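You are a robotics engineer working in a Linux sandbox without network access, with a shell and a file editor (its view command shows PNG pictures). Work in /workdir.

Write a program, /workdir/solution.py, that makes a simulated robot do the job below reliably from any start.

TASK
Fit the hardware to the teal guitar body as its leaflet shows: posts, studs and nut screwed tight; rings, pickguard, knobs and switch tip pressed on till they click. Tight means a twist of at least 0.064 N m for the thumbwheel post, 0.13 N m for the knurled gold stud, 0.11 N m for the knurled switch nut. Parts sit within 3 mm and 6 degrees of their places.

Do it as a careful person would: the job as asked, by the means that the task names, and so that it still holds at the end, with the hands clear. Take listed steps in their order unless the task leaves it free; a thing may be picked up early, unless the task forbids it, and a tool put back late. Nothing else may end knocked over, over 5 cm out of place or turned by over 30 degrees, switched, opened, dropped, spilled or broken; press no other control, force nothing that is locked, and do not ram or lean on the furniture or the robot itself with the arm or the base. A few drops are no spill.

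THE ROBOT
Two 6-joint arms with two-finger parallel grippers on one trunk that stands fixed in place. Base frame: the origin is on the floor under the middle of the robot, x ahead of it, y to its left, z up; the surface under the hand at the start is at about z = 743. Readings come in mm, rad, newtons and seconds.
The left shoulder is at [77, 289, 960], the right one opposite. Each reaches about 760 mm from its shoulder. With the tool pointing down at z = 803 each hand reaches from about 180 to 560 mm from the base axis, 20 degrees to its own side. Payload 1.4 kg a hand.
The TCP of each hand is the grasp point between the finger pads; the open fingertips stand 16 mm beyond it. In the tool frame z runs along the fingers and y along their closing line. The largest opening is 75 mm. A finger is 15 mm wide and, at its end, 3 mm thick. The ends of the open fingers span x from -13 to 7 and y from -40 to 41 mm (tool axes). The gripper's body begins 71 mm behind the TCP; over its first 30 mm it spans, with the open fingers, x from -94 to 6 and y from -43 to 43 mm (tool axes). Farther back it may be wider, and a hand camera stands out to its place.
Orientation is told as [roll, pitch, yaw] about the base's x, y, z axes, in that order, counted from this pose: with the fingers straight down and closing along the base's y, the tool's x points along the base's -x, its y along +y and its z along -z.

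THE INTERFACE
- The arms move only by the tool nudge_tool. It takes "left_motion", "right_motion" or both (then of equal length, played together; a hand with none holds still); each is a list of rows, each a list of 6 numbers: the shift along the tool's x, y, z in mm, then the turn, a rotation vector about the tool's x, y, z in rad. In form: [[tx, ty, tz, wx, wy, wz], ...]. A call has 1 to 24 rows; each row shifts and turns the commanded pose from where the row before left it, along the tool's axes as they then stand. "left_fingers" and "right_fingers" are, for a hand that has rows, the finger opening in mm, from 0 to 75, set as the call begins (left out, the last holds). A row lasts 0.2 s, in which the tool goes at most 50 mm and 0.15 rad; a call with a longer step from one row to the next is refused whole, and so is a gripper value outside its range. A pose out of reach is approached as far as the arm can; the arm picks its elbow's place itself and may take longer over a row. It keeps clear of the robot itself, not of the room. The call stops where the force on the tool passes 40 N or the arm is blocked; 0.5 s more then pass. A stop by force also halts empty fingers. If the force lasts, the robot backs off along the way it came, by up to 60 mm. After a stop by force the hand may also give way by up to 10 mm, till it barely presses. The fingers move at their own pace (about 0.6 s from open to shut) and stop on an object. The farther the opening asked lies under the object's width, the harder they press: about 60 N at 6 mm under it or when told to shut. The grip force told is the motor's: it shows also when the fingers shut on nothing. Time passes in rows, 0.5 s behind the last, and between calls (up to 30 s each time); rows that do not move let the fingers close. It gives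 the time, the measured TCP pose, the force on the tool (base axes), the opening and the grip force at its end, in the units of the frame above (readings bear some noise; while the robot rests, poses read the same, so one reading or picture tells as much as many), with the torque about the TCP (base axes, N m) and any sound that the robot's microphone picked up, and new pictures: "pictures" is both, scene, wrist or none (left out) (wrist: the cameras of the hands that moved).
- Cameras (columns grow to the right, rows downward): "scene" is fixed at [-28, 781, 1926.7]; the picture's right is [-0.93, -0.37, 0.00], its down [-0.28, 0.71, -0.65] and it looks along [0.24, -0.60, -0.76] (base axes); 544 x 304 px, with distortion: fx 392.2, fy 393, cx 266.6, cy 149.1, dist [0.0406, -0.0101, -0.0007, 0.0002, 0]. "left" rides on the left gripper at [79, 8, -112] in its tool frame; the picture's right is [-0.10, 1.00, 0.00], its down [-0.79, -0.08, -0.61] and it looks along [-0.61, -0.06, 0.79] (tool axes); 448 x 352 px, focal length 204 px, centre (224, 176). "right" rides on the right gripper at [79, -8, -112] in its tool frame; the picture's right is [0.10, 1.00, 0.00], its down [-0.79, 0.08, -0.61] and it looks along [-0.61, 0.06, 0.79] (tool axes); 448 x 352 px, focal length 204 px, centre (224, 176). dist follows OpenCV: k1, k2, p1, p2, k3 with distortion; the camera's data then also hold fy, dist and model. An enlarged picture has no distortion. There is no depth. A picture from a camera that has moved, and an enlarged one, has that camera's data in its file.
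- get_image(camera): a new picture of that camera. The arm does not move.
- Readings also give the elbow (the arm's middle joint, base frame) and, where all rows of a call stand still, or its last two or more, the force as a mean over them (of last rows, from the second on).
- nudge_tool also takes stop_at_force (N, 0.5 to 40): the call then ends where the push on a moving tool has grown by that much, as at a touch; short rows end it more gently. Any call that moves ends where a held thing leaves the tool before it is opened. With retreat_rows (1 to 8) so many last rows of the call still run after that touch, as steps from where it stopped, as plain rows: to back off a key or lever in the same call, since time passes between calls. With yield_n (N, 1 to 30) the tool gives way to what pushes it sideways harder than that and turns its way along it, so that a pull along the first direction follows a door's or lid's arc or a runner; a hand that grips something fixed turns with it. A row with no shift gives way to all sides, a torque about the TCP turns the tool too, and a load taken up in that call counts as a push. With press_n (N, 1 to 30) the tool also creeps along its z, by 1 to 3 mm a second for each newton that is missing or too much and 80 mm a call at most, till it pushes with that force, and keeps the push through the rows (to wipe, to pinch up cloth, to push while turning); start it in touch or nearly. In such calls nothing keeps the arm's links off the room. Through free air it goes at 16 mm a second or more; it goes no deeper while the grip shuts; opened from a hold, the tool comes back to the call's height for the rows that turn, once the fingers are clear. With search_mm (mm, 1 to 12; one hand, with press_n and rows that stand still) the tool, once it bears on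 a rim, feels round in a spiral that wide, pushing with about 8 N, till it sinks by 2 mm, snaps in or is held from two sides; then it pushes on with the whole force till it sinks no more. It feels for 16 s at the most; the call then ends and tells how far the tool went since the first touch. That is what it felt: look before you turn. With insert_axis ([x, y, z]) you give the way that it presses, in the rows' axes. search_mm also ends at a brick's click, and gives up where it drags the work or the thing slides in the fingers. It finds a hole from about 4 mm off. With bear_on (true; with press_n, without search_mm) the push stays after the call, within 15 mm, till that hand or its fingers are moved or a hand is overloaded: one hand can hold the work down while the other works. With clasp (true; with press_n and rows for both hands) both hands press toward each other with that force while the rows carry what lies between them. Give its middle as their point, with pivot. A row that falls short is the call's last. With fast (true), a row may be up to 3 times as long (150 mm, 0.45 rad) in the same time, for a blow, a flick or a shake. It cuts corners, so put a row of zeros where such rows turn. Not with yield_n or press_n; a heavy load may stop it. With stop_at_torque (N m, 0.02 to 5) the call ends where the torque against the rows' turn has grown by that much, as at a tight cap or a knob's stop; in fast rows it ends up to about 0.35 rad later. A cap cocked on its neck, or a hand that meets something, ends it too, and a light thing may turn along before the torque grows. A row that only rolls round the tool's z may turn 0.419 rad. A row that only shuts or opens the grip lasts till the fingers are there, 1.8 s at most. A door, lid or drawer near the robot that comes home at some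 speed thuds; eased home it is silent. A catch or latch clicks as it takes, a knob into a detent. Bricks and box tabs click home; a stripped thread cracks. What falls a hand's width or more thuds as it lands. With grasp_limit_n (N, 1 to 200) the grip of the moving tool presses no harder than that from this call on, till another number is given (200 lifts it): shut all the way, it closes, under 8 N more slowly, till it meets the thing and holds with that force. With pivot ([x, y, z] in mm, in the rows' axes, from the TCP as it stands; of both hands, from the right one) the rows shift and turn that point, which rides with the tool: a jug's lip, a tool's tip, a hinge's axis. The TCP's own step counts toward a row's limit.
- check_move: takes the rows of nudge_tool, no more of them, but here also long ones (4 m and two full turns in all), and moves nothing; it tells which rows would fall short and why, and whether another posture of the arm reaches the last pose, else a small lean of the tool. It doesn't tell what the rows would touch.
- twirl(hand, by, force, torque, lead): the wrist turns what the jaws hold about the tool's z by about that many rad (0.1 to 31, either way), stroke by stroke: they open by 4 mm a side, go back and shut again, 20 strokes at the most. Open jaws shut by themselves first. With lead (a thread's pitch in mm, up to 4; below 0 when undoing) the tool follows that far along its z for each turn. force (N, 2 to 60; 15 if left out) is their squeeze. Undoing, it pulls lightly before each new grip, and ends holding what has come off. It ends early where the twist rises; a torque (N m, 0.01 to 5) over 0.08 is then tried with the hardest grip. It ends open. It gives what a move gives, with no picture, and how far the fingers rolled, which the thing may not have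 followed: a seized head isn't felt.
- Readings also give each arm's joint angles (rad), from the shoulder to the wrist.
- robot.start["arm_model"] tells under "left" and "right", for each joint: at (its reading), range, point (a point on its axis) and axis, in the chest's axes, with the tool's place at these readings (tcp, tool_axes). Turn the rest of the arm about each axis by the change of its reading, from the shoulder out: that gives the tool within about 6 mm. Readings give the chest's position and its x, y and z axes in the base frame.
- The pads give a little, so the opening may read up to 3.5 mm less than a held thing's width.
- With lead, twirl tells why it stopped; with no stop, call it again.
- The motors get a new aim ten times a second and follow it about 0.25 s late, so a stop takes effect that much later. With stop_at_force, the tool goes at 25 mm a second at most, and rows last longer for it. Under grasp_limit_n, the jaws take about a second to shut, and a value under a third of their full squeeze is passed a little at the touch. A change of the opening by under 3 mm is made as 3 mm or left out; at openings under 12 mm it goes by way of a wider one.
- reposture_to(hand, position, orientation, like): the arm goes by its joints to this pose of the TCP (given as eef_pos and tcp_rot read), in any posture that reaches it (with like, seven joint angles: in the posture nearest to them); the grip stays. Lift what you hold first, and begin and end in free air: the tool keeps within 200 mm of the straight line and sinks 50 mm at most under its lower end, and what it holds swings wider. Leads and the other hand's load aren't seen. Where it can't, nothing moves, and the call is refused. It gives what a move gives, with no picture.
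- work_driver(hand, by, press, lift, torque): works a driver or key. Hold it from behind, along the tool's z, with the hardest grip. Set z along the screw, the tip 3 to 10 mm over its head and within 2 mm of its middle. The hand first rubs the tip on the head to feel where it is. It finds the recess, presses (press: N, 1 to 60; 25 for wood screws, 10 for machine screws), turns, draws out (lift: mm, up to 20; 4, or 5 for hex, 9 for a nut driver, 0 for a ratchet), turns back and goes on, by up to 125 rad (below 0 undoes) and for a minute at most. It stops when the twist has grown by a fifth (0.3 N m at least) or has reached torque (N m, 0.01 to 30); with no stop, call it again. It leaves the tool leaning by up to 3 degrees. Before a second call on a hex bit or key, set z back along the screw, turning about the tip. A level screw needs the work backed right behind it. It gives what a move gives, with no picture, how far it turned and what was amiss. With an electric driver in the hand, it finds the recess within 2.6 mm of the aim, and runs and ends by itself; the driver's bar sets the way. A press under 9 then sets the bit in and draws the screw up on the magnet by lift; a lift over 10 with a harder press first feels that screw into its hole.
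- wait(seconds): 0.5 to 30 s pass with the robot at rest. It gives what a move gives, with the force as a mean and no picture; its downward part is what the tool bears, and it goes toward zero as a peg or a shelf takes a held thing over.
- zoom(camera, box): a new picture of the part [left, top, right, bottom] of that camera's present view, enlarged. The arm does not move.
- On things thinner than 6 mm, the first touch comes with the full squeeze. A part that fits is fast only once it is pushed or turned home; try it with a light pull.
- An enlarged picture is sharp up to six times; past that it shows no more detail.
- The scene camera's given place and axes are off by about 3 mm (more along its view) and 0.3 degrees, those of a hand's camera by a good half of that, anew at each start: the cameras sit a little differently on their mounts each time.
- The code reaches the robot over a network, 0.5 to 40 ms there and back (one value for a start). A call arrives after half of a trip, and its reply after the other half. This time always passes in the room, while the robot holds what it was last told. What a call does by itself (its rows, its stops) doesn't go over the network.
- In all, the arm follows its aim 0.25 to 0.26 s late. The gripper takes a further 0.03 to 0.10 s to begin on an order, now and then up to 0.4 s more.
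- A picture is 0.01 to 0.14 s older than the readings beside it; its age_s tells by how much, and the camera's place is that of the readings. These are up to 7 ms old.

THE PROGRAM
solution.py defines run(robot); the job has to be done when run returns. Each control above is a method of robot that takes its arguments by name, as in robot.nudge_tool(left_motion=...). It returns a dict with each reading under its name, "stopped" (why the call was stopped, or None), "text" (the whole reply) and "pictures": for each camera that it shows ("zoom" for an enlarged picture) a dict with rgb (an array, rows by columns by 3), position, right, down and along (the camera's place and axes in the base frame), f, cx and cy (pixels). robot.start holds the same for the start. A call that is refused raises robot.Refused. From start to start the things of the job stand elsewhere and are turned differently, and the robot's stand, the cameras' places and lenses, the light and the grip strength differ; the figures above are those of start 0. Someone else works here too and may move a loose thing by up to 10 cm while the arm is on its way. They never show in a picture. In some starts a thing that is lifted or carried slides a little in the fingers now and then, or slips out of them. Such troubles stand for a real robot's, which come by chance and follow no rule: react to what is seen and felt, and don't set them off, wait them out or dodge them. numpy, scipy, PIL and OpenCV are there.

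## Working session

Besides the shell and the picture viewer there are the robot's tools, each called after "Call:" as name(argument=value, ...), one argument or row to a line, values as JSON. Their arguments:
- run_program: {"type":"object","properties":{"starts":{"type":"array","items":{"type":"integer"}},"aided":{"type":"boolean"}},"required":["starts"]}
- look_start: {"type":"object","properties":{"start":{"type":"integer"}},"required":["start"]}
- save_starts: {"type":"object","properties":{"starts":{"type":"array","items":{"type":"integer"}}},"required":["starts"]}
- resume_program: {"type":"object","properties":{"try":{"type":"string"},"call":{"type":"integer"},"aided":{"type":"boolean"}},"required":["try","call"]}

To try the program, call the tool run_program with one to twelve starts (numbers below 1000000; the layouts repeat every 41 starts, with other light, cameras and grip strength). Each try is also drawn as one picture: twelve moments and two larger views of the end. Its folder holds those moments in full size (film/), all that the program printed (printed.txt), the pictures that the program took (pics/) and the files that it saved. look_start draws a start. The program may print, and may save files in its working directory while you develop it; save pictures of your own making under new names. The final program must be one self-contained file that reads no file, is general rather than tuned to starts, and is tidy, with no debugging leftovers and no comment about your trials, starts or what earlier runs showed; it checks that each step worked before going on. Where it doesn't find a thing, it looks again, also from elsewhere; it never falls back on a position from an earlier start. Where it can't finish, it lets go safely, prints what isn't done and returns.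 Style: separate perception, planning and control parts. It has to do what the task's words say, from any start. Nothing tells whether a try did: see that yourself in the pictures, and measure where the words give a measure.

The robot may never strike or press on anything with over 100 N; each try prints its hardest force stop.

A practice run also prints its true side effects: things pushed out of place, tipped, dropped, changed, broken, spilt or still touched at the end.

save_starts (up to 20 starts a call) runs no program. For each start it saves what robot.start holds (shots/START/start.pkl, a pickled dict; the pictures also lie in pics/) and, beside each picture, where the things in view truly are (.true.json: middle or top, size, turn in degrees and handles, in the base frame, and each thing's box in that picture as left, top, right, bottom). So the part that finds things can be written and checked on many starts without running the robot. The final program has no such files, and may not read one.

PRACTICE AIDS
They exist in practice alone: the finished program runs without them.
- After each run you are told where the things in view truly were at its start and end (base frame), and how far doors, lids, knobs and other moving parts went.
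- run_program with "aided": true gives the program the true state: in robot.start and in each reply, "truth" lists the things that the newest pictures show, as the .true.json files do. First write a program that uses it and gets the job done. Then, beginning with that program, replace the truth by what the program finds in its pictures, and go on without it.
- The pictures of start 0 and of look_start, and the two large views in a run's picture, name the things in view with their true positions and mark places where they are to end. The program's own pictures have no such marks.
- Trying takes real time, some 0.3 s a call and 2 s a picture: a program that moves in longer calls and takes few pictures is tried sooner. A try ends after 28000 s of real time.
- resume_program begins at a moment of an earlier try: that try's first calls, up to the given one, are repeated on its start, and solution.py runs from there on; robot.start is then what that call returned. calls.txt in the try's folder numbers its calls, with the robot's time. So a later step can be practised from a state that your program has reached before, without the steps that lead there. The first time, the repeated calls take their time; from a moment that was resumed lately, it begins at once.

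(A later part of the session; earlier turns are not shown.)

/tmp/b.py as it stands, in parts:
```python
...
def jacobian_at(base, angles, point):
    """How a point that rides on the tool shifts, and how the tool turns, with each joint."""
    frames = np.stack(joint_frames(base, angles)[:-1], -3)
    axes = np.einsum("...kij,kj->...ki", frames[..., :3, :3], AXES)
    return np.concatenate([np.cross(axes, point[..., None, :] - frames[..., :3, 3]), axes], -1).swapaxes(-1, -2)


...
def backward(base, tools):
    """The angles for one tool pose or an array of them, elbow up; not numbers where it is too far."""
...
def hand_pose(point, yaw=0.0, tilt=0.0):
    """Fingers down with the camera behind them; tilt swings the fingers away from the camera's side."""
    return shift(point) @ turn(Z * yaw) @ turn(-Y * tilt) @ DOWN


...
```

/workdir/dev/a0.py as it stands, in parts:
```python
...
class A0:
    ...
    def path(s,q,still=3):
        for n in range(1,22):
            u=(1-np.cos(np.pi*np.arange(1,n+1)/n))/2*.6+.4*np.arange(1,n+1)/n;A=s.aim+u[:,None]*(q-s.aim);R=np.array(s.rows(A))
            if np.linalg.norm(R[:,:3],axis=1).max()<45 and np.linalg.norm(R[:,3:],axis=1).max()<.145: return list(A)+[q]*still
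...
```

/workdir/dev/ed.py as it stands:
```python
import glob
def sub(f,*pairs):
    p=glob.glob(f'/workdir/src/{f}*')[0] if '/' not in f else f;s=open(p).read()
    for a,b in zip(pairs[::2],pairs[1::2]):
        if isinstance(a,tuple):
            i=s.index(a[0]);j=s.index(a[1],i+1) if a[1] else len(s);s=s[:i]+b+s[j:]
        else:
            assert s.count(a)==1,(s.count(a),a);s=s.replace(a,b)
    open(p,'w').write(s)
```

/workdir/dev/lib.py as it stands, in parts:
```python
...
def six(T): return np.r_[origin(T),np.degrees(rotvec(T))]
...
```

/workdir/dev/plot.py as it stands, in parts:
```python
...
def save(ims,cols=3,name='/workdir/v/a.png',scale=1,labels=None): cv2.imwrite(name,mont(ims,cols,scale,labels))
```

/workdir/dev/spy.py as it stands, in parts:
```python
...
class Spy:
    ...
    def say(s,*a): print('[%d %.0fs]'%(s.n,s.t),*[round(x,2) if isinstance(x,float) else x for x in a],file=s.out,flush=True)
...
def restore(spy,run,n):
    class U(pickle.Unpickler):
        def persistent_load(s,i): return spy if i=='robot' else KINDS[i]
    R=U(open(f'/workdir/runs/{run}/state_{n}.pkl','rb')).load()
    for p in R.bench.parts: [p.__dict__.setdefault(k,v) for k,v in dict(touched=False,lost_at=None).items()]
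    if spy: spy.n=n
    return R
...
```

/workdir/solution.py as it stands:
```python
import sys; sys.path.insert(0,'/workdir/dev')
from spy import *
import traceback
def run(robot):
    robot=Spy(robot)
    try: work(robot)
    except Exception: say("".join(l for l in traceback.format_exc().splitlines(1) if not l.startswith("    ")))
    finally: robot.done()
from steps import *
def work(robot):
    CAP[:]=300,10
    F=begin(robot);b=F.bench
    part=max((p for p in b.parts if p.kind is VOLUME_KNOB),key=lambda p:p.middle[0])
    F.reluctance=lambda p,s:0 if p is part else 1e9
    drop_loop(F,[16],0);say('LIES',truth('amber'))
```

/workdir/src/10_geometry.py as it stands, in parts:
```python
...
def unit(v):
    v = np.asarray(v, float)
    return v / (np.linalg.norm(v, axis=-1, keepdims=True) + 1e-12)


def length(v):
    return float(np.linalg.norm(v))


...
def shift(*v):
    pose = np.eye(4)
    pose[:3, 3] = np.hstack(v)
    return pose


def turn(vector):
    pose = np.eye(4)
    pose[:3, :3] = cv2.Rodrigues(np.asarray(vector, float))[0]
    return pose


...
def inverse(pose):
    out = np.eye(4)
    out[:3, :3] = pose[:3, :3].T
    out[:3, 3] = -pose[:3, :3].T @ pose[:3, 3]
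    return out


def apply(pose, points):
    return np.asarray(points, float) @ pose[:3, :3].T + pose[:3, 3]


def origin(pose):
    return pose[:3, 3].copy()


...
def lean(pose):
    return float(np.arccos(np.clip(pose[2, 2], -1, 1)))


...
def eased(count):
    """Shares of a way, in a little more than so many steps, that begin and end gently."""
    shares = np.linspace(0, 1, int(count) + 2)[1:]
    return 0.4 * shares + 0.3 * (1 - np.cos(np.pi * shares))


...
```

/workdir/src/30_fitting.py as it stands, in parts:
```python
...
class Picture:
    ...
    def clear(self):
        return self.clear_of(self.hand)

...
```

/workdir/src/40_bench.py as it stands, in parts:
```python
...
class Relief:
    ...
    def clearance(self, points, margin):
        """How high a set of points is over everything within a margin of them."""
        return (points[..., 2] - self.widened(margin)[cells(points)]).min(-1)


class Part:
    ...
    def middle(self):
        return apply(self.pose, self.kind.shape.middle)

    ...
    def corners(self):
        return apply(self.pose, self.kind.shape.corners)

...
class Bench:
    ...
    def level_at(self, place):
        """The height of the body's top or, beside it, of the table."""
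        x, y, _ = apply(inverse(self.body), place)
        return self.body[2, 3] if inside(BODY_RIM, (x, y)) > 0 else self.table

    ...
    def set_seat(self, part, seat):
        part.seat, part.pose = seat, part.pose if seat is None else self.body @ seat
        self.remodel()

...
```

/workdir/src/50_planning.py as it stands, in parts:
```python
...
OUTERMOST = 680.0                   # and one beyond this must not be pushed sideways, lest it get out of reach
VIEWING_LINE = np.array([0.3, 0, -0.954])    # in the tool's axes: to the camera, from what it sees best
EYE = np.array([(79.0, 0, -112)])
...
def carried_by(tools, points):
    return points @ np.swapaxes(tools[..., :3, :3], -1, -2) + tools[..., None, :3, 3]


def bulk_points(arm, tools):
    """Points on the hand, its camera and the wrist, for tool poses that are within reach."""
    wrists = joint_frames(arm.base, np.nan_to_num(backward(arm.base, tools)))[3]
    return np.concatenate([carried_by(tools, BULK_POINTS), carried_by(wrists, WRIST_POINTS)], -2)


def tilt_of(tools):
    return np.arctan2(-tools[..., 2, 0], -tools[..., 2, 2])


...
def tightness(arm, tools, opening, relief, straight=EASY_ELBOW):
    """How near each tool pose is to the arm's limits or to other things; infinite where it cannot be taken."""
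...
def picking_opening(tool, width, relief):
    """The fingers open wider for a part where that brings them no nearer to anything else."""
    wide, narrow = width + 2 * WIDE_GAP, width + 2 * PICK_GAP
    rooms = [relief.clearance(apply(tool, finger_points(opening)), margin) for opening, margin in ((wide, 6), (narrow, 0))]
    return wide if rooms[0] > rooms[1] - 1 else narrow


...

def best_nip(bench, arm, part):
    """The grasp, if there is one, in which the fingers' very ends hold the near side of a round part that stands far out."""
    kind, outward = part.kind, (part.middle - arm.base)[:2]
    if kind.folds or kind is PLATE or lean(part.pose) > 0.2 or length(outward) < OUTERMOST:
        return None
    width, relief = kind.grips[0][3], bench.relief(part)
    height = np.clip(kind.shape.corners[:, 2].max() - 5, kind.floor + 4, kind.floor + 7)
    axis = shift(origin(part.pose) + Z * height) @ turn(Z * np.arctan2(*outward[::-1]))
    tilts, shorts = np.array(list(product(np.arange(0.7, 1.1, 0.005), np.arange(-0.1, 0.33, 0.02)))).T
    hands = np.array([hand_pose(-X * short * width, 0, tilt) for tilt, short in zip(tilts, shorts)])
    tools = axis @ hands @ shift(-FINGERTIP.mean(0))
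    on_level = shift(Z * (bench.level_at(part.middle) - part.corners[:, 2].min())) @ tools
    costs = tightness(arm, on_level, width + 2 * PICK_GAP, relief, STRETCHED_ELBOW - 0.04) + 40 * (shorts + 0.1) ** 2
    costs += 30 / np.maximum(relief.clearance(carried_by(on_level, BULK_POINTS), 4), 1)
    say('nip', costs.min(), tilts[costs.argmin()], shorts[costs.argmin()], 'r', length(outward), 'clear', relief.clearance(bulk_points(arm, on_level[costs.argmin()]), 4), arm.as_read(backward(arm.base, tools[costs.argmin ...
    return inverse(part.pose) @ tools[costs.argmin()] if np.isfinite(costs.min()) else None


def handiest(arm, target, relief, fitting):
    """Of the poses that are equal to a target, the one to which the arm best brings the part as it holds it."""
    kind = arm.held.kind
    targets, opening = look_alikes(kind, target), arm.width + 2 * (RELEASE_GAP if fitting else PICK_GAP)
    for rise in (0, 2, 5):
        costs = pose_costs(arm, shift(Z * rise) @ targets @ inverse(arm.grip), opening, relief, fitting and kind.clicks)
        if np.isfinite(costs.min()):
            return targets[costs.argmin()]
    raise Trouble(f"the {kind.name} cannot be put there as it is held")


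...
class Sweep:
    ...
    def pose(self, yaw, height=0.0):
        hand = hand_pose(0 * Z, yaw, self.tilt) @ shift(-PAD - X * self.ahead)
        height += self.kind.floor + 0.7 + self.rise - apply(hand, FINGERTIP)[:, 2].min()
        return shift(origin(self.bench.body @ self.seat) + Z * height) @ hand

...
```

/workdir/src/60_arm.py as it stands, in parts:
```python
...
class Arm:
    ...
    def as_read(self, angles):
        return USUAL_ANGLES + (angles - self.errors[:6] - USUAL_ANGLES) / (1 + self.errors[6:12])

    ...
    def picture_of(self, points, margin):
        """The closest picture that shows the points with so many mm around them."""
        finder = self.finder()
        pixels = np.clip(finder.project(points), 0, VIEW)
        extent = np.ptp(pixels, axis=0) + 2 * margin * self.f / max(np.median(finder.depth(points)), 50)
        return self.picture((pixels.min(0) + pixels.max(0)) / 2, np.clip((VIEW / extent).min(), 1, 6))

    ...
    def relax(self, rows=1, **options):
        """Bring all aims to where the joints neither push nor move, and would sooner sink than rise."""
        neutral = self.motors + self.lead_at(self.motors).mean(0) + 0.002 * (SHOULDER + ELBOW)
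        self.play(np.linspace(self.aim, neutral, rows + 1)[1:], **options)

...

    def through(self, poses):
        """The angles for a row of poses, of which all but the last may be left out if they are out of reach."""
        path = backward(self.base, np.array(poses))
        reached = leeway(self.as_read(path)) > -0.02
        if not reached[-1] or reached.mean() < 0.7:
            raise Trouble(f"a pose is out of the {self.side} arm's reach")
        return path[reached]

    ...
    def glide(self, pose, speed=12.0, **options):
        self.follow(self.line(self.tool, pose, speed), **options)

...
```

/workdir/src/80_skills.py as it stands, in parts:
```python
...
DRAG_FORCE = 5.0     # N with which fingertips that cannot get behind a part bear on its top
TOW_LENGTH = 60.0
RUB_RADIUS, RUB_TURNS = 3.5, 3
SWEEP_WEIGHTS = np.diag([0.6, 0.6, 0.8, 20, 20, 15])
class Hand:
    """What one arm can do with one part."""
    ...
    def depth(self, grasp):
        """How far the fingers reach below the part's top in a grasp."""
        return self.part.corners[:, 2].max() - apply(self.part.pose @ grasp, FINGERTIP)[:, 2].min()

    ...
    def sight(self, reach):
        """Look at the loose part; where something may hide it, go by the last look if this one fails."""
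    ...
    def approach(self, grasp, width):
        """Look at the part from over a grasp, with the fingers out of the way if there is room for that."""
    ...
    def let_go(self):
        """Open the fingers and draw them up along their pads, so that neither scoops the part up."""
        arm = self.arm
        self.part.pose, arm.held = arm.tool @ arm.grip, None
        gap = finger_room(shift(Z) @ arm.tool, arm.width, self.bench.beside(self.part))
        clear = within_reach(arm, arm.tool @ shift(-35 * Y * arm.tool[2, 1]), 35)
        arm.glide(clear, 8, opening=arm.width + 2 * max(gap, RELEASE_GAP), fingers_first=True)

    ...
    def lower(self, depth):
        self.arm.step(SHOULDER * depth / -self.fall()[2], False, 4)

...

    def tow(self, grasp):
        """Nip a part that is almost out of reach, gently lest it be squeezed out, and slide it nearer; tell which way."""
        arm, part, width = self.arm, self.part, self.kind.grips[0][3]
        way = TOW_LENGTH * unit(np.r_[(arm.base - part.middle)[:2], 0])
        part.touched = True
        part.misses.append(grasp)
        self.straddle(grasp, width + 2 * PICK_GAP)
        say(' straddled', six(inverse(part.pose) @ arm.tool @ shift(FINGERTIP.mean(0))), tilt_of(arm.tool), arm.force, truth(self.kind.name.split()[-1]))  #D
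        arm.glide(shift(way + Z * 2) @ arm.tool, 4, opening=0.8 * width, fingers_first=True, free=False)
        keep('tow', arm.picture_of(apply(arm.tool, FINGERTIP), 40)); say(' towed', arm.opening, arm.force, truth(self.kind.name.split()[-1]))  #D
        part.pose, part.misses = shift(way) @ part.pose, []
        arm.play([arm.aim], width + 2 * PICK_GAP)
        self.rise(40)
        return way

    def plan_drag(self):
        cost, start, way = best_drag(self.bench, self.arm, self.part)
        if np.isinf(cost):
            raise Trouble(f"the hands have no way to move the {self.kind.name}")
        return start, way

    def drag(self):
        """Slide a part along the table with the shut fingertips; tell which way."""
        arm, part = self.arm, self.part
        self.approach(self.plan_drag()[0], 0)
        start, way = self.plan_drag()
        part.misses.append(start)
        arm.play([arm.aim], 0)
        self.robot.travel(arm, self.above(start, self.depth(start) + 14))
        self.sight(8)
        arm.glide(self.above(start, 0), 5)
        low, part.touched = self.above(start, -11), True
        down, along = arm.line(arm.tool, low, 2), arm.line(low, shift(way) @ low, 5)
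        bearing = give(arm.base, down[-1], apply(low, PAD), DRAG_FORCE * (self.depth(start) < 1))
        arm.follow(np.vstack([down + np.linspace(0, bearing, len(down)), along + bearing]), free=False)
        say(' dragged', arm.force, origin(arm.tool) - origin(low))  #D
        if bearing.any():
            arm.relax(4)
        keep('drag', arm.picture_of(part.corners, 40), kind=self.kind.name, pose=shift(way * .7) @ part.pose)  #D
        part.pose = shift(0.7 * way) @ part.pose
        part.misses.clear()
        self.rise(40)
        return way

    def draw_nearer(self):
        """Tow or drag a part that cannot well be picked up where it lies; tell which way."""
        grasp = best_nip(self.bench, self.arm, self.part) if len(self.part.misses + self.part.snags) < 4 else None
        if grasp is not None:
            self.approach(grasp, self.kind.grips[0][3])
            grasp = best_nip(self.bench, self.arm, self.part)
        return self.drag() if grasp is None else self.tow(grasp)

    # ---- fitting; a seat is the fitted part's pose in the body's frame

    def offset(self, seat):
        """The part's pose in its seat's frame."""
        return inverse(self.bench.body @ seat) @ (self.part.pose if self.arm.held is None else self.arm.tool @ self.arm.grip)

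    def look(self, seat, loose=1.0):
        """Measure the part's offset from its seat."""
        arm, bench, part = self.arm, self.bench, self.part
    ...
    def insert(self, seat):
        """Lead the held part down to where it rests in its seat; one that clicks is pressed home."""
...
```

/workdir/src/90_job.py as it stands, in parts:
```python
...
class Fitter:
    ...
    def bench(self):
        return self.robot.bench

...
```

```bash
cd /workdir && python - <<'E'
from PIL import Image, ImageDraw
import glob
W=Image.new('RGB',(3*448,2*352))
for i,s in enumerate((250,86,127,291,332,373)):
    fs=sorted(glob.glob(f'runs/047_start{s}/pics/*_zoom.png'),key=lambda f:int(f.split('/')[-1].split('_')[0]))
    im=Image.open(fs[-1]).convert('RGB').rotate(180).resize((448,352));ImageDraw.Draw(im).text((3,3),fs[-1][5:],fill='yellow')
    W.paste(im,((i%3)*448,(i//3)*352))
W.save('/tmp/nip.png')
E
grep -v '#D$' src/45_closeup.py | sed -n 1,60p; grep -n "def travel" -A16 src/70_survey.py; grep -n "def look_for" -A32 src/70_survey.py;  grep -n "def move" -A16 src/70_survey.py
```

```text
# =====================================================================================================
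# PERCEPTION 5: close looks with a hand's camera
# =====================================================================================================

def right_way_round(pose, before, picture):
    """The pose of a ring on edge whose top is the face with the screw heads or, if no face shows, the same as before."""
    slant = unit(apply(inverse(pose), picture.eye) - RING.shape.middle)[2]
    correct = pose[:3, 2] @ before[:3, 2] > 0
    if abs(slant) > 0.15:
        lines = [(x, y + along, 8 * (slant > 0)) for x in (-18, 18) for y in (-40, 40) for along in np.linspace(-2.5, 2.5, 11)]
        shades = np.log(sample(picture.smooth, picture.project(apply(pose, lines)))[:, 0] + 8.0).reshape(4, -1)
        correct = (np.median(np.ptp(shades, axis=1)) > 0.11) == (slant > 0)
    return pose if correct else pose @ turn_about(RING.shape.middle, Y * np.pi)


def find_again(bench, part, picture, reach):
    """The best fit of a part that may be reach (mm) from where it is thought to be."""
    kind, far, screens = part.kind, reach > 6, bench.around(part, part.middle)
    guesses = variations(kind, part.pose, (0.06,) * far)
    find = locate(kind, guesses, picture, Palette(picture), reach, (4, 0.05) if far else (1.5, 0.03), screens)
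    if find.merit < 0.7 and not far:
        unmoved = locate(kind, guesses, picture, Palette(picture), 0, (1.5, 0.03), screens)
        find = max(find, unmoved, key=lambda each: each.merit)
    if far and not part.fast:
        find = best_attitude(find, picture, bench.level_at(find.middle), screens)
    if far and kind is RING and lean(find.pose) > 1.3:
        find.pose = right_way_round(find.pose, part.pose, picture)
    return find


def adopt(part, find, least):
    """Give a part the pose of a find: spun as it was where that cannot be seen, and upright unless it clearly leans."""
    kind, pose = part.kind, find.pose
    if max(find.merit, 0.78 * find.form) < least:
        raise Lost(f"the {kind.name} is not where it was")
    if lean(pose) * kind.shape.radius < 1.0:
        pose = turn_about(find.middle, swing(pose[:3, 2], Z)) @ pose
    spin = heading(inverse(pose) @ part.pose)
    part.pose = pose @ turn(Z * (spin - wrap(spin, 2 * np.pi / kind.folds) if kind.folds else spin))


def sight_part(arm, bench, part, reach, least):
    picture = arm.picture_of(part.corners, reach + 8)
    find = find_again(bench, part, picture, reach)
    adopt(part, find, least)


def sight_grip(arm, loose=0.5, screens=()):
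    """Measure how the held part sits in the fingers, where it may have slid or turned; return the picture."""
    kind = arm.held.kind
    if arm.empty:
        raise Lost(f"the {kind.name} has slipped out of the fingers")
    picture, tool = arm.picture_of(apply(arm.tool @ arm.grip, kind.shape.corners), 7), arm.tool
    axes = np.kron(np.eye(2), tool[:3, :3])
    prior = axes @ np.diag((loose * np.array([1, 0.6, 1, 0.015, 0.05, 0.015])) ** -2) @ axes.T
    per_mm = picture.f / 145
    reaches = [round(reach * per_mm) for reach in (3, 1.6, 0.9) if reach < 2 * loose] + [4, 3]
    sighting = fit(kind.shape, tool @ arm.grip, [picture], screens, prior, reaches)
    if sighting.support < 0.75:
        pairs = [pair for pair in product(np.arange(-4, 5) * 0.12, repeat=2) if 0 in pair or sighting.support < 0.5]
12:    def travel(self, arm, goal, opening=None):
13-        for other in self.arms:
14-            if other is not arm:
15-                self.park(other)
16-        self.move(arm, goal, opening)
17-
18-    def park(self, arm):
19-        beside_body = -310 if self.bench is None else np.clip(self.bench.body[1, 3] - 260, -480, -310)
20-        pose = hand_pose([270, 450 if arm is self.left else beside_body, 980])
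21-        if length(origin(arm.tool) - origin(pose)) > 30:
22-            self.move(arm, pose)
23-
24-    def move(self, arm, goal, opening=None):
25-        if arm.adrift:
26-            arm.synchronise()
27-        relief = Relief(np.full(GRID_SIZE, BODY_LEVEL)) if self.bench is None else self.bench.relief(arm.held)
28-        load = np.zeros((0, 3)) if arm.held is None else apply(arm.grip, arm.held.kind.shape.corners)
139:    def look_for(self, part):
140-        """Find a part again: first round the place where it was, from several sides, then all over the bench."""
141-        bench, pictures = self.robot.bench, []
142-        views = () if part.pose is None else ((330, 0, 0.7), (400, 1.3, 0.65), (400, -1.3, 0.6))
143-        part.lose()
144-        for distance, roll, least in views:
145-            with suppress(Trouble):
146-                pictures.append(self.face(np.r_[part.lost_at[:2], bench.table], distance, roll).panorama())
147-                keep('again', pictures[-1], G=bench.body)  #D
148-                bench.take_stock(pictures, least, on_body=True, fallen=part if part.touched else None)
149-            if self.has_found(part, 0 if roll else 0.8):
150-                return
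151-        pictures += self.overview(bench.relief())
152-        for each in bench.parts:
153-            if each.seat is None and not each.fast:
154-                each.lose()
155-        bench.take_stock(pictures, on_body=True)
156-        bench.chart(pictures)
157-        if not self.has_found(part, 0):
158-            raise Trouble(f"a {part.kind.name} is nowhere to be seen")
24:    def move(self, arm, goal, opening=None):
25-        if arm.adrift:
26-            arm.synchronise()
27-        relief = Relief(np.full(GRID_SIZE, BODY_LEVEL)) if self.bench is None else self.bench.relief(arm.held)
28-        load = np.zeros((0, 3)) if arm.held is None else apply(arm.grip, arm.held.kind.shape.corners)
29-        widest = max(arm.opening, opening or 0)
30-        arm.follow(route(arm, goal, relief, load, widest, 30 if arm.held is None else 22), opening, rest=2)
31-        arm.synchronise()
32-
33-
34-class Surveyor:
35-    """Finds the body, the errors of the arms and the parts."""
36-
37-    CALIBRATION_VIEWS = [(0, 0, 290, 0, 0.1), (40, 40, 190, -1.4, 0), (-40, -50, 190, -0.7, 0.4),
38-                         (-40, 40, 180, 0, -0.2), (30, -30, 250, 0.7, 0.4), (0, 30, 190, 1.4, 0)]
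39-
40-    def __init__(self, robot):
```

View /tmp/nip.png

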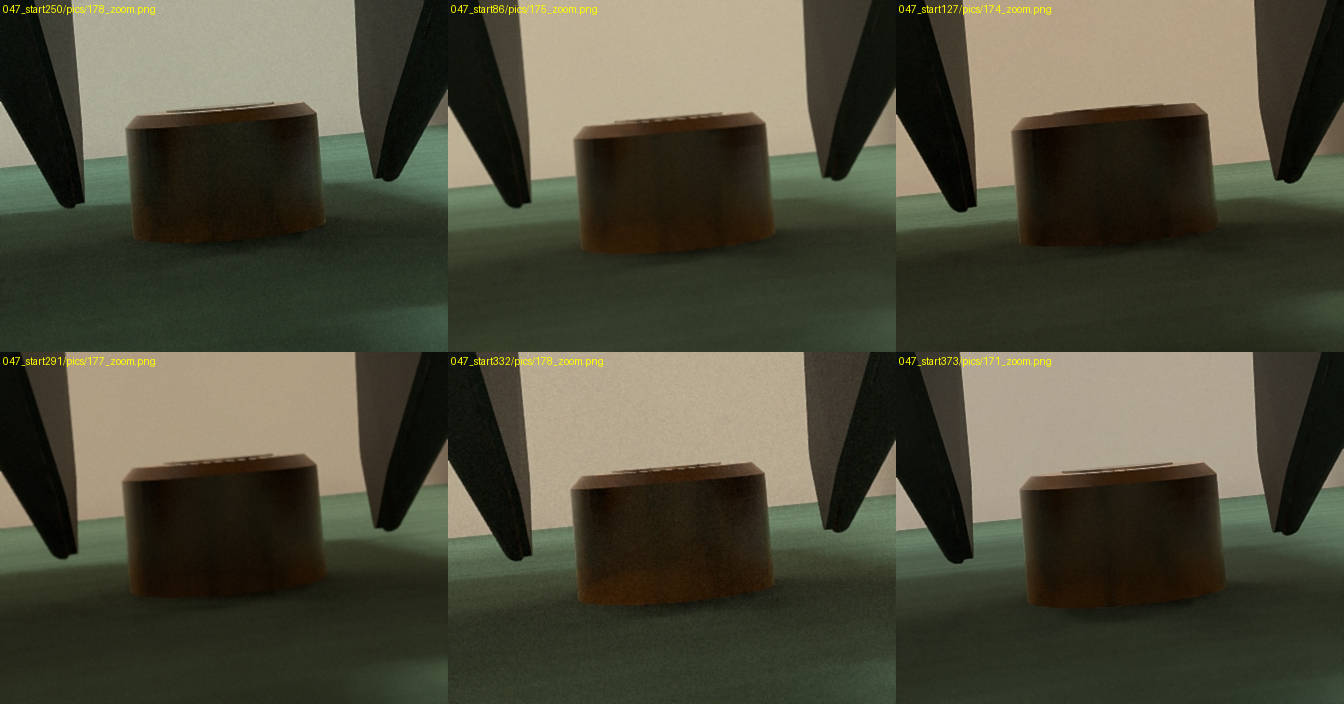

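```bash
cd /workdir && python - <<'E'
import sys; sys.path.insert(0,'dev')
from ed import sub
sub('50',('def best_nip(','def handiest(arm,'),'''def towing_way(arm, part):
    return TOW_LENGTH * unit((arm.base - part.middle) * (X + Y))


def best_nip(bench, arm, part):
    """The grasp in which the fingers' very ends hold the near side of a round part that stands far out, if it is worth a try."""
    kind, outward = part.kind, (part.middle - arm.base)[:2]
    if kind.folds or kind is PLATE or lean(part.pose) > 0.2 or length(outward) < OUTERMOST or len(part.misses + part.snags) > 3:
        return None
    width, relief = kind.grips[0][3], bench.relief(part)
    height = np.clip(kind.shape.corners[:, 2].max() - 4, kind.floor + 4, kind.floor + 8)
    tilts, shorts = np.array(list(product(np.arange(0.7, 1.1, 0.005), np.arange(-0.1, 0.35, 0.02)))).T
    hands = np.array([hand_pose(Z * height - X * short * width, 0, tilt) for tilt, short in zip(tilts, shorts)])
    tools = shift(origin(part.pose)) @ turn(Z * np.arctan2(*outward[::-1])) @ hands @ shift(-FINGERTIP.mean(0))
    on_level = shift(Z * (bench.level_at(part.middle) - part.pose[2, 3])) @ tools
    costs = 40 * (shorts + 0.1) ** 2 + 30 / np.maximum(relief.clearance(carried_by(on_level, BULK_POINTS), 4), 1)
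    for way in (0 * Z, towing_way(arm, part) + Z * TOW_RISE):
        costs += tightness(arm, shift(way) @ on_level, width + 2 * PICK_GAP, relief, STRETCHED_ELBOW)
    say('nip', costs.min(), tilts[costs.argmin()], shorts[costs.argmin()], 'r', length(outward), 'clear', relief.clearance(bulk_points(arm, on_level[costs.argmin()]), 4), arm.as_read(backward(arm.base, tools[costs.argmin()])))  #D
    return inverse(part.pose) @ tools[costs.argmin()] if np.isfinite(costs.min()) else None


''',
'VIEWING_LINE = ','''TOW_LENGTH, TOW_RISE = 45.0, 5.0    # by which the fingers' ends draw a round part in from there, and lift it meanwhile
VIEWING_LINE = ''')
sub('60','''    def through(self, poses):''','''    def stoop(self, pose, point):
        """Sink to a pose at full stretch; the elbow's aim is left alone, since there the least shift bends it far."""
        joints = np.eye(6)[[0, 1, 3]]
        for _ in range(10):
            miss = self.miss(pose, point)[:3]
            say('   stoop', miss, (self.aim - self.motors)[:4] * 1e3, self.force)  #D
            if miss[2] > -1.3:
                break
            turns = np.linalg.solve(jacobian_at(self.base, self.angles, apply(self.tool, point))[:3] @ joints.T, miss)
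            self.play(self.aim + np.outer(0.55 * eased(3), turns @ joints))

    def through(self, poses):''')
sub('80',('    def tow(self','    def plan_drag(self'),'''    def tow(self, grasp, width):
        """Nip a part that is almost out of reach, gently lest it be squeezed out, and set it down nearer; tell which way."""
        arm, part = self.arm, self.part
        way, part.touched = towing_way(arm, part), True
        part.misses.append(grasp)
        arm.play([arm.aim], picking_opening(part.pose @ grasp, width, self.bench.relief(part)))
        arm.stoop(shift(Z * (self.depth(grasp) + 8)) @ part.pose @ grasp, PAD)
        self.sight(5)
        arm.stoop(part.pose @ grasp, PAD)
        arm.grip, arm.width = inverse(arm.tool) @ part.pose, width
        arm.picture_of(apply(arm.tool, FINGERTIP), 30); say(' straddled', six(inverse(part.pose) @ arm.tool @ shift(FINGERTIP.mean(0)))[:3], tilt_of(arm.tool), arm.force)  #D
        arm.glide(shift(way + Z * TOW_RISE) @ arm.tool, 3, opening=0.8 * width, fingers_first=True, free=False)
        arm.picture_of(apply(arm.tool, FINGERTIP), 30); say(' towed', arm.opening, arm.force, origin(arm.tool @ arm.grip) - origin(part.pose))  #D
        self.lower(max((arm.tool @ arm.grip - part.pose)[2, 3], 0) + 7)
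        arm.relax()
        self.let_go()
        part.misses.clear()
        return way

''',
'''        arm, part = self.arm, self.part
        self.approach(self.plan_drag()[0], 0)
        start, way''','''        arm, part = self.arm, self.part
        start, way''',
('    def draw_nearer(self):','    # ---- fitting; a seat'),'''    def draw_nearer(self):
        """Tow or drag a part that cannot well be picked up where it lies; tell which way."""
        nip, width = best_nip(self.bench, self.arm, self.part), self.kind.grips[0][3]
        self.approach(*((self.plan_drag()[0], 0) if nip is None else (nip, width)))
        nip = best_nip(self.bench, self.arm, self.part)
        return self.drag() if nip is None else self.tow(nip, width)

''','TOW_LENGTH = 60.0\n','')
sub('70','f"a {part.kind.name} is nowhere','f"the {part.kind.name} is nowhere')
E
cat > dev/d152.py <<'E'
import sys; sys.path.insert(0,'/workdir/dev')
from spy import *
for s,n in ((168,139),(250,160),(209,137)):
    F=restore(None,f'047_start{s}',n);b=F.bench;arm=F.robot.arms[0]
    far=max((p for p in b.parts if p.kind is VOLUME_KNOB),key=lambda p:p.middle[0])
    best_nip(b,arm,far)
    t=next(p for p in b.parts if p.kind is TAILPIECE);t.pose=b.body@STEPS[2][1];b.set_seat(t,STEPS[2][1])
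    t0=time.time();g=best_nip(b,arm,far);print(time.time()-t0)
    # dry run with an ideal arm
    def play(aims,opening=None,**k):
        arm.aim=np.array(aims[-1]);arm.motors=arm.aim.copy()
    arm.play=play;arm.picture_of=lambda *a:None
    arm.aim=arm.as_read(backward(arm.base,shift(Z*41)@far.pose@g));arm.motors=arm.aim.copy()
    h=Hand(F.robot,arm,far);h.sight=lambda r:None
    print(h.tow(g,25),far.middle)
E
python dev/d152.py 2>&1 | head -c 5000
sed -i 's/CAP\[:\]=300,10/CAP[:]=360,13/; s/    F=begin(robot);b=F.bench$/    F=begin(robot);b=F.bench;steps(F,[2])/' solution.py; tail -7 solution.py
```

```text
nip inf 0.7 -0.1 r 722.89 clear 46.67 [-0.24   nan   nan   nan -0.02  0.02]
nip 11.35 0.97 0.18 r 722.89 clear 7.29 [-0.24  1.53  0.44  0.22 -0.02  0.03]
0.2384030818939209
   stoop [  0.37   2.19 -25.05] [0. 0. 0. 0.] [-0.8 -0.6 -1. ]
   stoop [  0.36   0.93 -11.24] [0. 0. 0. 0.] [-0.8 -0.6 -1. ]
   stoop [ 0.21  0.4  -5.05] [0. 0. 0. 0.] [-0.8 -0.6 -1. ]
   stoop [ 0.11  0.18 -2.26] [0. 0. 0. 0.] [-0.8 -0.6 -1. ]
   stoop [ 0.05  0.08 -1.02] [0. 0. 0. 0.] [-0.8 -0.6 -1. ]
   stoop [  0.05   0.08 -17.63] [0. 0. 0. 0.] [-0.8 -0.6 -1. ]
   stoop [ 0.14  0.   -7.91] [0. 0. 0. 0.] [-0.8 -0.6 -1. ]
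   stoop [ 0.09 -0.01 -3.55] [0. 0. 0. 0.] [-0.8 -0.6 -1. ]
   stoop [ 0.05 -0.01 -1.59] [0. 0. 0. 0.] [-0.8 -0.6 -1. ]
   stoop [ 0.03 -0.   -0.71] [0. 0. 0. 0.] [-0.8 -0.6 -1. ]
 straddled [-4.38  1.15 11.73] 0.97 [-0.8 -0.6 -1. ]
 towed 75.0 [-0.8 -0.6 -1. ] [-39.83  11.11  18.25]
[-43.44  11.74   0.  ] [707.08 125.67 728.32]
nip 22.33 0.97 0.3 r 726.21 clear 5.22 [-0.25  1.52  0.44  0.23 -0.02  0.02]
nip 14.69 0.97 0.3 r 726.21 clear 7.29 [-0.25  1.52  0.44  0.23 -0.02  0.02]
0.18414783477783203
   stoop [  0.04   0.66 -24.22] [0. 0. 0. 0.] [ 1.  -0.4 -1.3]
   stoop [  0.2    0.25 -10.86] [0. 0. 0. 0.] [ 1.  -0.4 -1.3]
   stoop [ 0.14  0.1  -4.87] [0. 0. 0. 0.] [ 1.  -0.4 -1.3]
   stoop [ 0.07  0.04 -2.19] [0. 0. 0. 0.] [ 1.  -0.4 -1.3]
   stoop [ 0.04  0.02 -0.98] [0. 0. 0. 0.] [ 1.  -0.4 -1.3]
   stoop [  0.04   0.02 -17.46] [0. 0. 0. 0.] [ 1.  -0.4 -1.3]
   stoop [ 0.13 -0.02 -7.83] [0. 0. 0. 0.] [ 1.  -0.4 -1.3]
   stoop [ 0.09 -0.02 -3.51] [0. 0. 0. 0.] [ 1.  -0.4 -1.3]
   stoop [ 0.05 -0.01 -1.57] [0. 0. 0. 0.] [ 1.  -0.4 -1.3]
   stoop [ 0.02 -0.01 -0.71] [0. 0. 0. 0.] [ 1.  -0.4 -1.3]
 straddled [-7.37  1.49 11.72] 0.97 [ 1.  -0.4 -1.3]
 towed 43.0 [ 1.  -0.4 -1.3] [-38.74  10.95  20.05]
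[-43.35  12.06   0.  ] [712.17 119.47 737.39]
nip 17.48 0.96 0.14 r 721.28 clear 6.01 [-0.24  1.53  0.43  0.23 -0.02  0.03]
nip 10.13 0.97 0.12 r 721.28 clear 7.29 [-0.24  1.53  0.45  0.22 -0.02  0.03]
0.18707942962646484
   stoop [  0.36   2.19 -25.12] [0. 0. 0. 0.] [-0.9 -1.4 -2. ]
   stoop [  0.35   0.93 -11.3 ] [0. 0. 0. 0.] [-0.9 -1.4 -2. ]
   stoop [ 0.2   0.4  -5.08] [0. 0. 0. 0.] [-0.9 -1.4 -2. ]
   stoop [ 0.1   0.18 -2.29] [0. 0. 0. 0.] [-0.9 -1.4 -2. ]
   stoop [ 0.05  0.08 -1.03] [0. 0. 0. 0.] [-0.9 -1.4 -2. ]
   stoop [  0.05   0.08 -17.57] [0. 0. 0. 0.] [-0.9 -1.4 -2. ]
   stoop [ 0.13  0.01 -7.91] [0. 0. 0. 0.] [-0.9 -1.4 -2. ]
   stoop [ 0.09 -0.   -3.56] [0. 0. 0. 0.] [-0.9 -1.4 -2. ]
   stoop [ 0.05 -0.   -1.6 ] [0. 0. 0. 0.] [-0.9 -1.4 -2. ]
   stoop [ 0.02 -0.   -0.72] [0. 0. 0. 0.] [-0.9 -1.4 -2. ]
 straddled [-2.85  0.93 11.74] 0.97 [-0.9 -1.4 -2. ]
 towed 75.0 [-0.9 -1.4 -2. ] [-39.1   10.73  18.9 ]
[-43.47  11.63   0.  ] [707.94 127.3  730.05]
from steps import *
def work(robot):
    CAP[:]=360,13
    F=begin(robot);b=F.bench;steps(F,[2])
    part=max((p for p in b.parts if p.kind is VOLUME_KNOB),key=lambda p:p.middle[0])
    F.reluctance=lambda p,s:0 if p is part else 1e9
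    drop_loop(F,[16],0);say('LIES',truth('amber'))
```

```bash
cd /workdir && sed -i 's/opening=0.8 \* width, fingers_first/opening=0.72 * width, fingers_first/' src/80_skills.py && grep -c "0.72 \* width" src/80_skills.py
```

```text
1
```

Call:
run_program(
  starts=[250,86,127,168,209,332],
  aided=true,
)

```text
start 250: the program ran to its end; ended at 400 s after 360 calls; force stops 1, the hardest at 40 N; side effects: none; picture: runs/048_start250/film.png
truly, at the start (base frame, mm): cream humbucker middle [276.0, -595.0, 751.0], turned -176.0 degrees; silver humbucker middle [275.0, -392.0, 751.0], turned 87.0 degrees; black humbucker middle [299.0, -501.0, 751.0], turned -56.0 degrees; saddle bridge middle [320.0, 285.0, 746.0], turned 73.0 degrees; gold tailpiece middle [558.0, 189.0, 747.0], turned 101.0 degrees; round switch plate middle [646.0, -555.0, 741.0], turned 149.0 degrees; thumbwheel post middle [604.0, 105.0, 755.0], turned 96.0 degrees; thumbwheel post middle [478.0, 159.0, 755.0], turned 27.0 degrees; knurled gold stud middle [392.0, 362.0, 753.0], turned 88.0 degrees; knurled gold stud middle [334.0, 201.0, 753.0], turned 66.0 degrees; pickup ring middle [428.0, -428.0, 744.0], turned -97.0 degrees; pickup ring middle [433.0, -511.0, 744.0], turned -85.0 degrees; pickup ring middle [394.0, -587.0, 744.0], turned 101.0 degrees; cream pickguard middle [546.0, -466.0, 755.0], turned -90.0 degrees; amber volume knob middle [759.0, 118.0, 748.0], turned -143.0 degrees; amber volume knob middle [524.0, 301.0, 748.0], turned -159.0 degrees
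truly, at the end (base frame, mm): cream humbucker middle [276.0, -595.0, 751.0], turned -176.0 degrees; silver humbucker middle [275.0, -392.0, 751.0], turned 87.0 degrees; black humbucker middle [299.0, -501.0, 751.0], turned -56.0 degrees; saddle bridge middle [320.0, 285.0, 746.0], turned 73.0 degrees; gold tailpiece middle [420.0, -26.0, 792.0], turned 90.0 degrees; round switch plate middle [646.0, -555.0, 741.0], turned 149.0 degrees; thumbwheel post middle [604.0, 105.0, 755.0], turned 96.0 degrees; thumbwheel post middle [478.0, 159.0, 755.0], turned 27.0 degrees; knurled gold stud middle [392.0, 362.0, 753.0], turned 88.0 degrees; knurled gold stud middle [334.0, 201.0, 753.0], turned 66.0 degrees; pickup ring middle [428.0, -428.0, 744.0], turned -97.0 degrees; pickup ring middle [433.0, -511.0, 744.0], turned -85.0 degrees; pickup ring middle [394.0, -587.0, 744.0], turned 101.0 degrees; cream pickguard middle [546.0, -466.0, 755.0], turned -90.0 degrees; amber volume knob middle [774.0, 113.0, 748.0], turned -179.0 degrees; amber volume knob middle [524.0, 301.0, 748.0], turned -159.0 degrees
Trying again: the left arm: stopped in row 15 (left hand): the force on the tool passed its limit at 40 N (the readings are from after the stop); the commanded pose is now the measured one.
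Trying again: the hands have no way to move the amber knob.
Trying again: the hands have no way to move the amber knob.
Trying again: the hands have no way to move the amber knob.

start 86: the program ran to its end; ended at 405 s after 360 calls; force stops 0; side effects: none; picture: runs/048_start86/film.png
truly, at the start (base frame, mm): cream humbucker middle [276.0, -596.0, 751.0], turned -176.0 degrees; silver humbucker middle [275.0, -392.0, 751.0], turned 87.0 degrees; black humbucker middle [299.0, -502.0, 751.0], turned -56.0 degrees; saddle bridge middle [320.0, 284.0, 746.0], turned 73.0 degrees; gold tailpiece middle [558.0, 189.0, 747.0], turned 101.0 degrees; round switch plate middle [646.0, -556.0, 741.0], turned 149.0 degrees; thumbwheel post middle [604.0, 105.0, 755.0], turned 96.0 degrees; thumbwheel post middle [478.0, 159.0, 755.0], turned 27.0 degrees; knurled gold stud middle [392.0, 362.0, 753.0], turned 88.0 degrees; knurled gold stud middle [334.0, 201.0, 753.0], turned 66.0 degrees; pickup ring middle [428.0, -428.0, 744.0], turned -97.0 degrees; pickup ring middle [433.0, -511.0, 744.0], turned -85.0 degrees; pickup ring middle [394.0, -587.0, 744.0], turned 101.0 degrees; cream pickguard middle [545.0, -467.0, 755.0], turned -90.0 degrees; amber volume knob middle [759.0, 118.0, 748.0], turned -143.0 degrees; amber volume knob middle [524.0, 301.0, 748.0], turned -159.0 degrees
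truly, at the end (base frame, mm): cream humbucker middle [276.0, -596.0, 751.0], turned -176.0 degrees; silver humbucker middle [275.0, -392.0, 751.0], turned 87.0 degrees; black humbucker middle [299.0, -502.0, 751.0], turned -56.0 degrees; saddle bridge middle [320.0, 284.0, 746.0], turned 73.0 degrees; gold tailpiece middle [420.0, -26.0, 792.0], turned 90.0 degrees; round switch plate middle [646.0, -556.0, 741.0], turned 149.0 degrees; thumbwheel post middle [604.0, 105.0, 755.0], turned 96.0 degrees; thumbwheel post middle [478.0, 159.0, 755.0], turned 27.0 degrees; knurled gold stud middle [392.0, 362.0, 753.0], turned 88.0 degrees; knurled gold stud middle [334.0, 201.0, 753.0], turned 66.0 degrees; pickup ring middle [428.0, -428.0, 744.0], turned -97.0 degrees; pickup ring middle [433.0, -511.0, 744.0], turned -85.0 degrees; pickup ring middle [394.0, -587.0, 744.0], turned 101.0 degrees; cream pickguard middle [545.0, -467.0, 755.0], turned -90.0 degrees; amber volume knob middle [789.0, 107.0, 748.0], turned 103.0 degrees; amber volume knob middle [524.0, 301.0, 748.0], turned -159.0 degrees
Trying again: the hands have no way to move the amber knob.
Trying again: the hands have no way to move the amber knob.
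Trying again: the hands have no way to move the amber knob.
Trying again: the hands have no way to move the amber knob.
Trying again: the hands have no way to move the amber knob.

start 127: the program ran to its end; ended at 379 s after 360 calls; force stops 0; side effects: none; picture: runs/048_start127/film.png
truly, at the start (base frame, mm): cream humbucker middle [276.0, -596.0, 751.0], turned -176.0 degrees; silver humbucker middle [275.0, -392.0, 751.0], turned 87.0 degrees; black humbucker middle [299.0, -502.0, 751.0], turned -56.0 degrees; saddle bridge middle [320.0, 284.0, 746.0], turned 73.0 degrees; gold tailpiece middle [558.0, 189.0, 747.0], turned 101.0 degrees; round switch plate middle [646.0, -556.0, 741.0], turned 149.0 degrees; thumbwheel post middle [604.0, 105.0, 755.0], turned 96.0 degrees; thumbwheel post middle [478.0, 159.0, 755.0], turned 27.0 degrees; knurled gold stud middle [392.0, 362.0, 753.0], turned 88.0 degrees; knurled gold stud middle [334.0, 201.0, 753.0], turned 66.0 degrees; pickup ring middle [428.0, -428.0, 744.0], turned -97.0 degrees; pickup ring middle [433.0, -511.0, 744.0], turned -85.0 degrees; pickup ring middle [394.0, -587.0, 744.0], turned 101.0 degrees; cream pickguard middle [545.0, -467.0, 755.0], turned -90.0 degrees; amber volume knob middle [759.0, 118.0, 748.0], turned -143.0 degrees; amber volume knob middle [524.0, 301.0, 748.0], turned -159.0 degrees
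truly, at the end (base frame, mm): cream humbucker middle [276.0, -596.0, 751.0], turned -176.0 degrees; silver humbucker middle [275.0, -392.0, 751.0], turned 87.0 degrees; black humbucker middle [299.0, -502.0, 751.0], turned -56.0 degrees; saddle bridge middle [320.0, 284.0, 746.0], turned 73.0 degrees; gold tailpiece middle [420.0, -26.0, 792.0], turned 90.0 degrees; thumbwheel post middle [604.0, 105.0, 755.0], turned 96.0 degrees; thumbwheel post middle [478.0, 159.0, 755.0], turned 27.0 degrees; knurled gold stud middle [392.0, 362.0, 753.0], turned 88.0 degrees; knurled gold stud middle [334.0, 201.0, 753.0], turned 66.0 degrees; pickup ring middle [428.0, -428.0, 744.0], turned -97.0 degrees; pickup ring middle [433.0, -511.0, 744.0], turned -85.0 degrees; pickup ring middle [394.0, -587.0, 744.0], turned 101.0 degrees; cream pickguard middle [545.0, -467.0, 755.0], turned -90.0 degrees; amber volume knob middle [795.0, 108.0, 748.0], turned -5.0 degrees; amber volume knob middle [524.0, 301.0, 748.0], turned -159.0 degrees; black tone knob middle [321.0, 346.0, 748.0], turned 8.0 degrees
Trying again: the hands have no way to move the amber knob.
Trying again: the hands have no way to move the amber knob.
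Trying again: the hands have no way to move the amber knob.
Trying again: the hands have no way to move the amber knob.

start 168: the program ran to its end; ended at 389 s after 360 calls; force stops 0; side effects: none; picture: runs/048_start168/film.png
truly, at the start (base frame, mm): cream humbucker middle [276.0, -596.0, 751.0], turned -176.0 degrees; silver humbucker middle [275.0, -392.0, 751.0], turned 87.0 degrees; black humbucker middle [299.0, -502.0, 751.0], turned -56.0 degrees; saddle bridge middle [320.0, 284.0, 746.0], turned 73.0 degrees; gold tailpiece middle [558.0, 189.0, 747.0], turned 101.0 degrees; round switch plate middle [646.0, -556.0, 741.0], turned 149.0 degrees; thumbwheel post middle [604.0, 105.0, 755.0], turned 96.0 degrees; thumbwheel post middle [478.0, 159.0, 755.0], turned 27.0 degrees; knurled gold stud middle [392.0, 362.0, 753.0], turned 88.0 degrees; knurled gold stud middle [334.0, 201.0, 753.0], turned 66.0 degrees; pickup ring middle [428.0, -428.0, 744.0], turned -97.0 degrees; pickup ring middle [433.0, -511.0, 744.0], turned -85.0 degrees; pickup ring middle [394.0, -587.0, 744.0], turned 101.0 degrees; cream pickguard middle [545.0, -467.0, 755.0], turned -90.0 degrees; amber volume knob middle [759.0, 118.0, 748.0], turned -143.0 degrees; amber volume knob middle [524.0, 301.0, 748.0], turned -159.0 degrees
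truly, at the end (base frame, mm): cream humbucker middle [276.0, -596.0, 751.0], turned -176.0 degrees; silver humbucker middle [275.0, -392.0, 751.0], turned 87.0 degrees; black humbucker middle [299.0, -502.0, 751.0], turned -56.0 degrees; saddle bridge middle [320.0, 284.0, 746.0], turned 73.0 degrees; gold tailpiece middle [419.0, -25.0, 792.0], turned 90.0 degrees; round switch plate middle [646.0, -556.0, 741.0], turned 149.0 degrees; thumbwheel post middle [604.0, 105.0, 755.0], turned 96.0 degrees; thumbwheel post middle [478.0, 159.0, 755.0], turned 27.0 degrees; knurled gold stud middle [392.0, 362.0, 753.0], turned 88.0 degrees; knurled gold stud middle [334.0, 201.0, 753.0], turned 66.0 degrees; pickup ring middle [428.0, -428.0, 744.0], turned -97.0 degrees; pickup ring middle [433.0, -511.0, 744.0], turned -85.0 degrees; pickup ring middle [394.0, -587.0, 744.0], turned 101.0 degrees; cream pickguard middle [545.0, -467.0, 755.0], turned -90.0 degrees; amber volume knob middle [776.0, 113.0, 748.0], turned 171.0 degrees; amber volume knob middle [524.0, 301.0, 748.0], turned -159.0 degrees
Trying again: the left arm: stopped in row 12 (left hand): the held thing left the tool; the commanded pose is now the measured one.
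Trying again: the hands have no way to move the amber knob.
Trying again: the hands have no way to move the amber knob.
Trying again: the hands have no way to move the amber knob.
Trying again: the hands have no way to move the amber knob.

start 209: the program ran to its end; ended at 384 s after 360 calls; force stops 0; side effects: none; picture: runs/048_start209/film.png
truly, at the start (base frame, mm): cream humbucker middle [276.0, -596.0, 751.0], turned -176.0 degrees; silver humbucker middle [275.0, -392.0, 751.0], turned 87.0 degrees; black humbucker middle [299.0, -502.0, 751.0], turned -56.0 degrees; saddle bridge middle [320.0, 284.0, 746.0], turned 73.0 degrees; gold tailpiece middle [558.0, 189.0, 747.0], turned 101.0 degrees; round switch plate middle [646.0, -556.0, 741.0], turned 149.0 degrees; thumbwheel post middle [478.0, 159.0, 755.0], turned 27.0 degrees; knurled gold stud middle [392.0, 362.0, 753.0], turned 88.0 degrees; knurled gold stud middle [334.0, 201.0, 753.0], turned 66.0 degrees; pickup ring middle [428.0, -428.0, 744.0], turned -97.0 degrees; pickup ring middle [433.0, -511.0, 744.0], turned -85.0 degrees; pickup ring middle [394.0, -587.0, 744.0], turned 101.0 degrees; cream pickguard middle [545.0, -467.0, 755.0], turned -90.0 degrees; amber volume knob middle [759.0, 118.0, 748.0], turned -143.0 degrees; amber volume knob middle [524.0, 301.0, 748.0], turned -159.0 degrees; black tone knob middle [321.0, 346.0, 748.0], turned 8.0 degrees
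truly, at the end (base frame, mm): cream humbucker middle [276.0, -596.0, 751.0], turned -176.0 degrees; silver humbucker middle [275.0, -392.0, 751.0], turned 87.0 degrees; black humbucker middle [299.0, -502.0, 751.0], turned -56.0 degrees; saddle bridge middle [320.0, 284.0, 746.0], turned 73.0 degrees; gold tailpiece middle [420.0, -27.0, 792.0], turned 90.0 degrees; round switch plate middle [646.0, -556.0, 741.0], turned 149.0 degrees; thumbwheel post middle [604.0, 105.0, 755.0], turned 96.0 degrees; knurled gold stud middle [334.0, 201.0, 753.0], turned 66.0 degrees; pickup ring middle [428.0, -428.0, 744.0], turned -97.0 degrees; pickup ring middle [433.0, -511.0, 744.0], turned -85.0 degrees; pickup ring middle [394.0, -587.0, 744.0], turned 101.0 degrees; cream pickguard middle [545.0, -467.0, 755.0], turned -90.0 degrees; amber volume knob middle [768.0, 113.0, 748.0], turned -149.0 degrees; black tone knob middle [362.0, 121.0, 748.0], turned -149.0 degrees; guitar body leaflet middle [749.0, -190.0, 873.0], turned -107.0 degrees; teal guitar body middle [419.0, -146.0, 778.0], turned -90.0 degrees
Trying again: the tailpiece is not where it was.

start 332: the program ran to its end; ended at 402 s after 360 calls; force stops 0; side effects: none; picture: runs/048_start332/film.png
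truly, at the start (base frame, mm): cream humbucker middle [276.0, -596.0, 751.0], turned -176.0 degrees; silver humbucker middle [275.0, -392.0, 751.0], turned 87.0 degrees; black humbucker middle [299.0, -502.0, 751.0], turned -56.0 degrees; saddle bridge middle [320.0, 284.0, 746.0], turned 73.0 degrees; gold tailpiece middle [558.0, 189.0, 747.0], turned 101.0 degrees; round switch plate middle [646.0, -556.0, 741.0], turned 149.0 degrees; thumbwheel post middle [478.0, 159.0, 755.0], turned 27.0 degrees; knurled gold stud middle [392.0, 362.0, 753.0], turned 88.0 degrees; knurled gold stud middle [334.0, 201.0, 753.0], turned 66.0 degrees; pickup ring middle [428.0, -428.0, 744.0], turned -97.0 degrees; pickup ring middle [433.0, -511.0, 744.0], turned -85.0 degrees; pickup ring middle [394.0, -587.0, 744.0], turned 101.0 degrees; cream pickguard middle [545.0, -467.0, 755.0], turned -90.0 degrees; amber volume knob middle [759.0, 118.0, 748.0], turned -143.0 degrees; amber volume knob middle [524.0, 301.0, 748.0], turned -159.0 degrees; black tone knob middle [321.0, 346.0, 748.0], turned 8.0 degrees
truly, at the end (base frame, mm): cream humbucker middle [276.0, -596.0, 751.0], turned -176.0 degrees; silver humbucker middle [275.0, -392.0, 751.0], turned 87.0 degrees; black humbucker middle [299.0, -502.0, 751.0], turned -56.0 degrees; saddle bridge middle [320.0, 284.0, 746.0], turned 73.0 degrees; gold tailpiece middle [421.0, -26.0, 792.0], turned 90.0 degrees; round switch plate middle [646.0, -556.0, 741.0], turned 149.0 degrees; thumbwheel post middle [604.0, 105.0, 755.0], turned 96.0 degrees; thumbwheel post middle [478.0, 159.0, 755.0], turned 27.0 degrees; knurled gold stud middle [392.0, 362.0, 753.0], turned 88.0 degrees; knurled gold stud middle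 [334.0, 201.0, 753.0], turned 66.0 degrees; pickup ring middle [428.0, -428.0, 744.0], turned -97.0 degrees; pickup ring middle [433.0, -511.0, 744.0], turned -85.0 degrees; pickup ring middle [394.0, -587.0, 744.0], turned 101.0 degrees; cream pickguard middle [545.0, -467.0, 755.0], turned -90.0 degrees; amber volume knob middle [783.0, 111.0, 748.0], turned 111.0 degrees; black tone knob middle [321.0, 346.0, 748.0], turned 8.0 degrees
Trying again: the hands have no way to move the amber knob.
Trying again: the hands have no way to move the amber knob.
Trying again: the hands have no way to move the amber knob.
Trying again: the hands have no way to move the amber knob.
Trying again: the hands have no way to move the amber knob.
```

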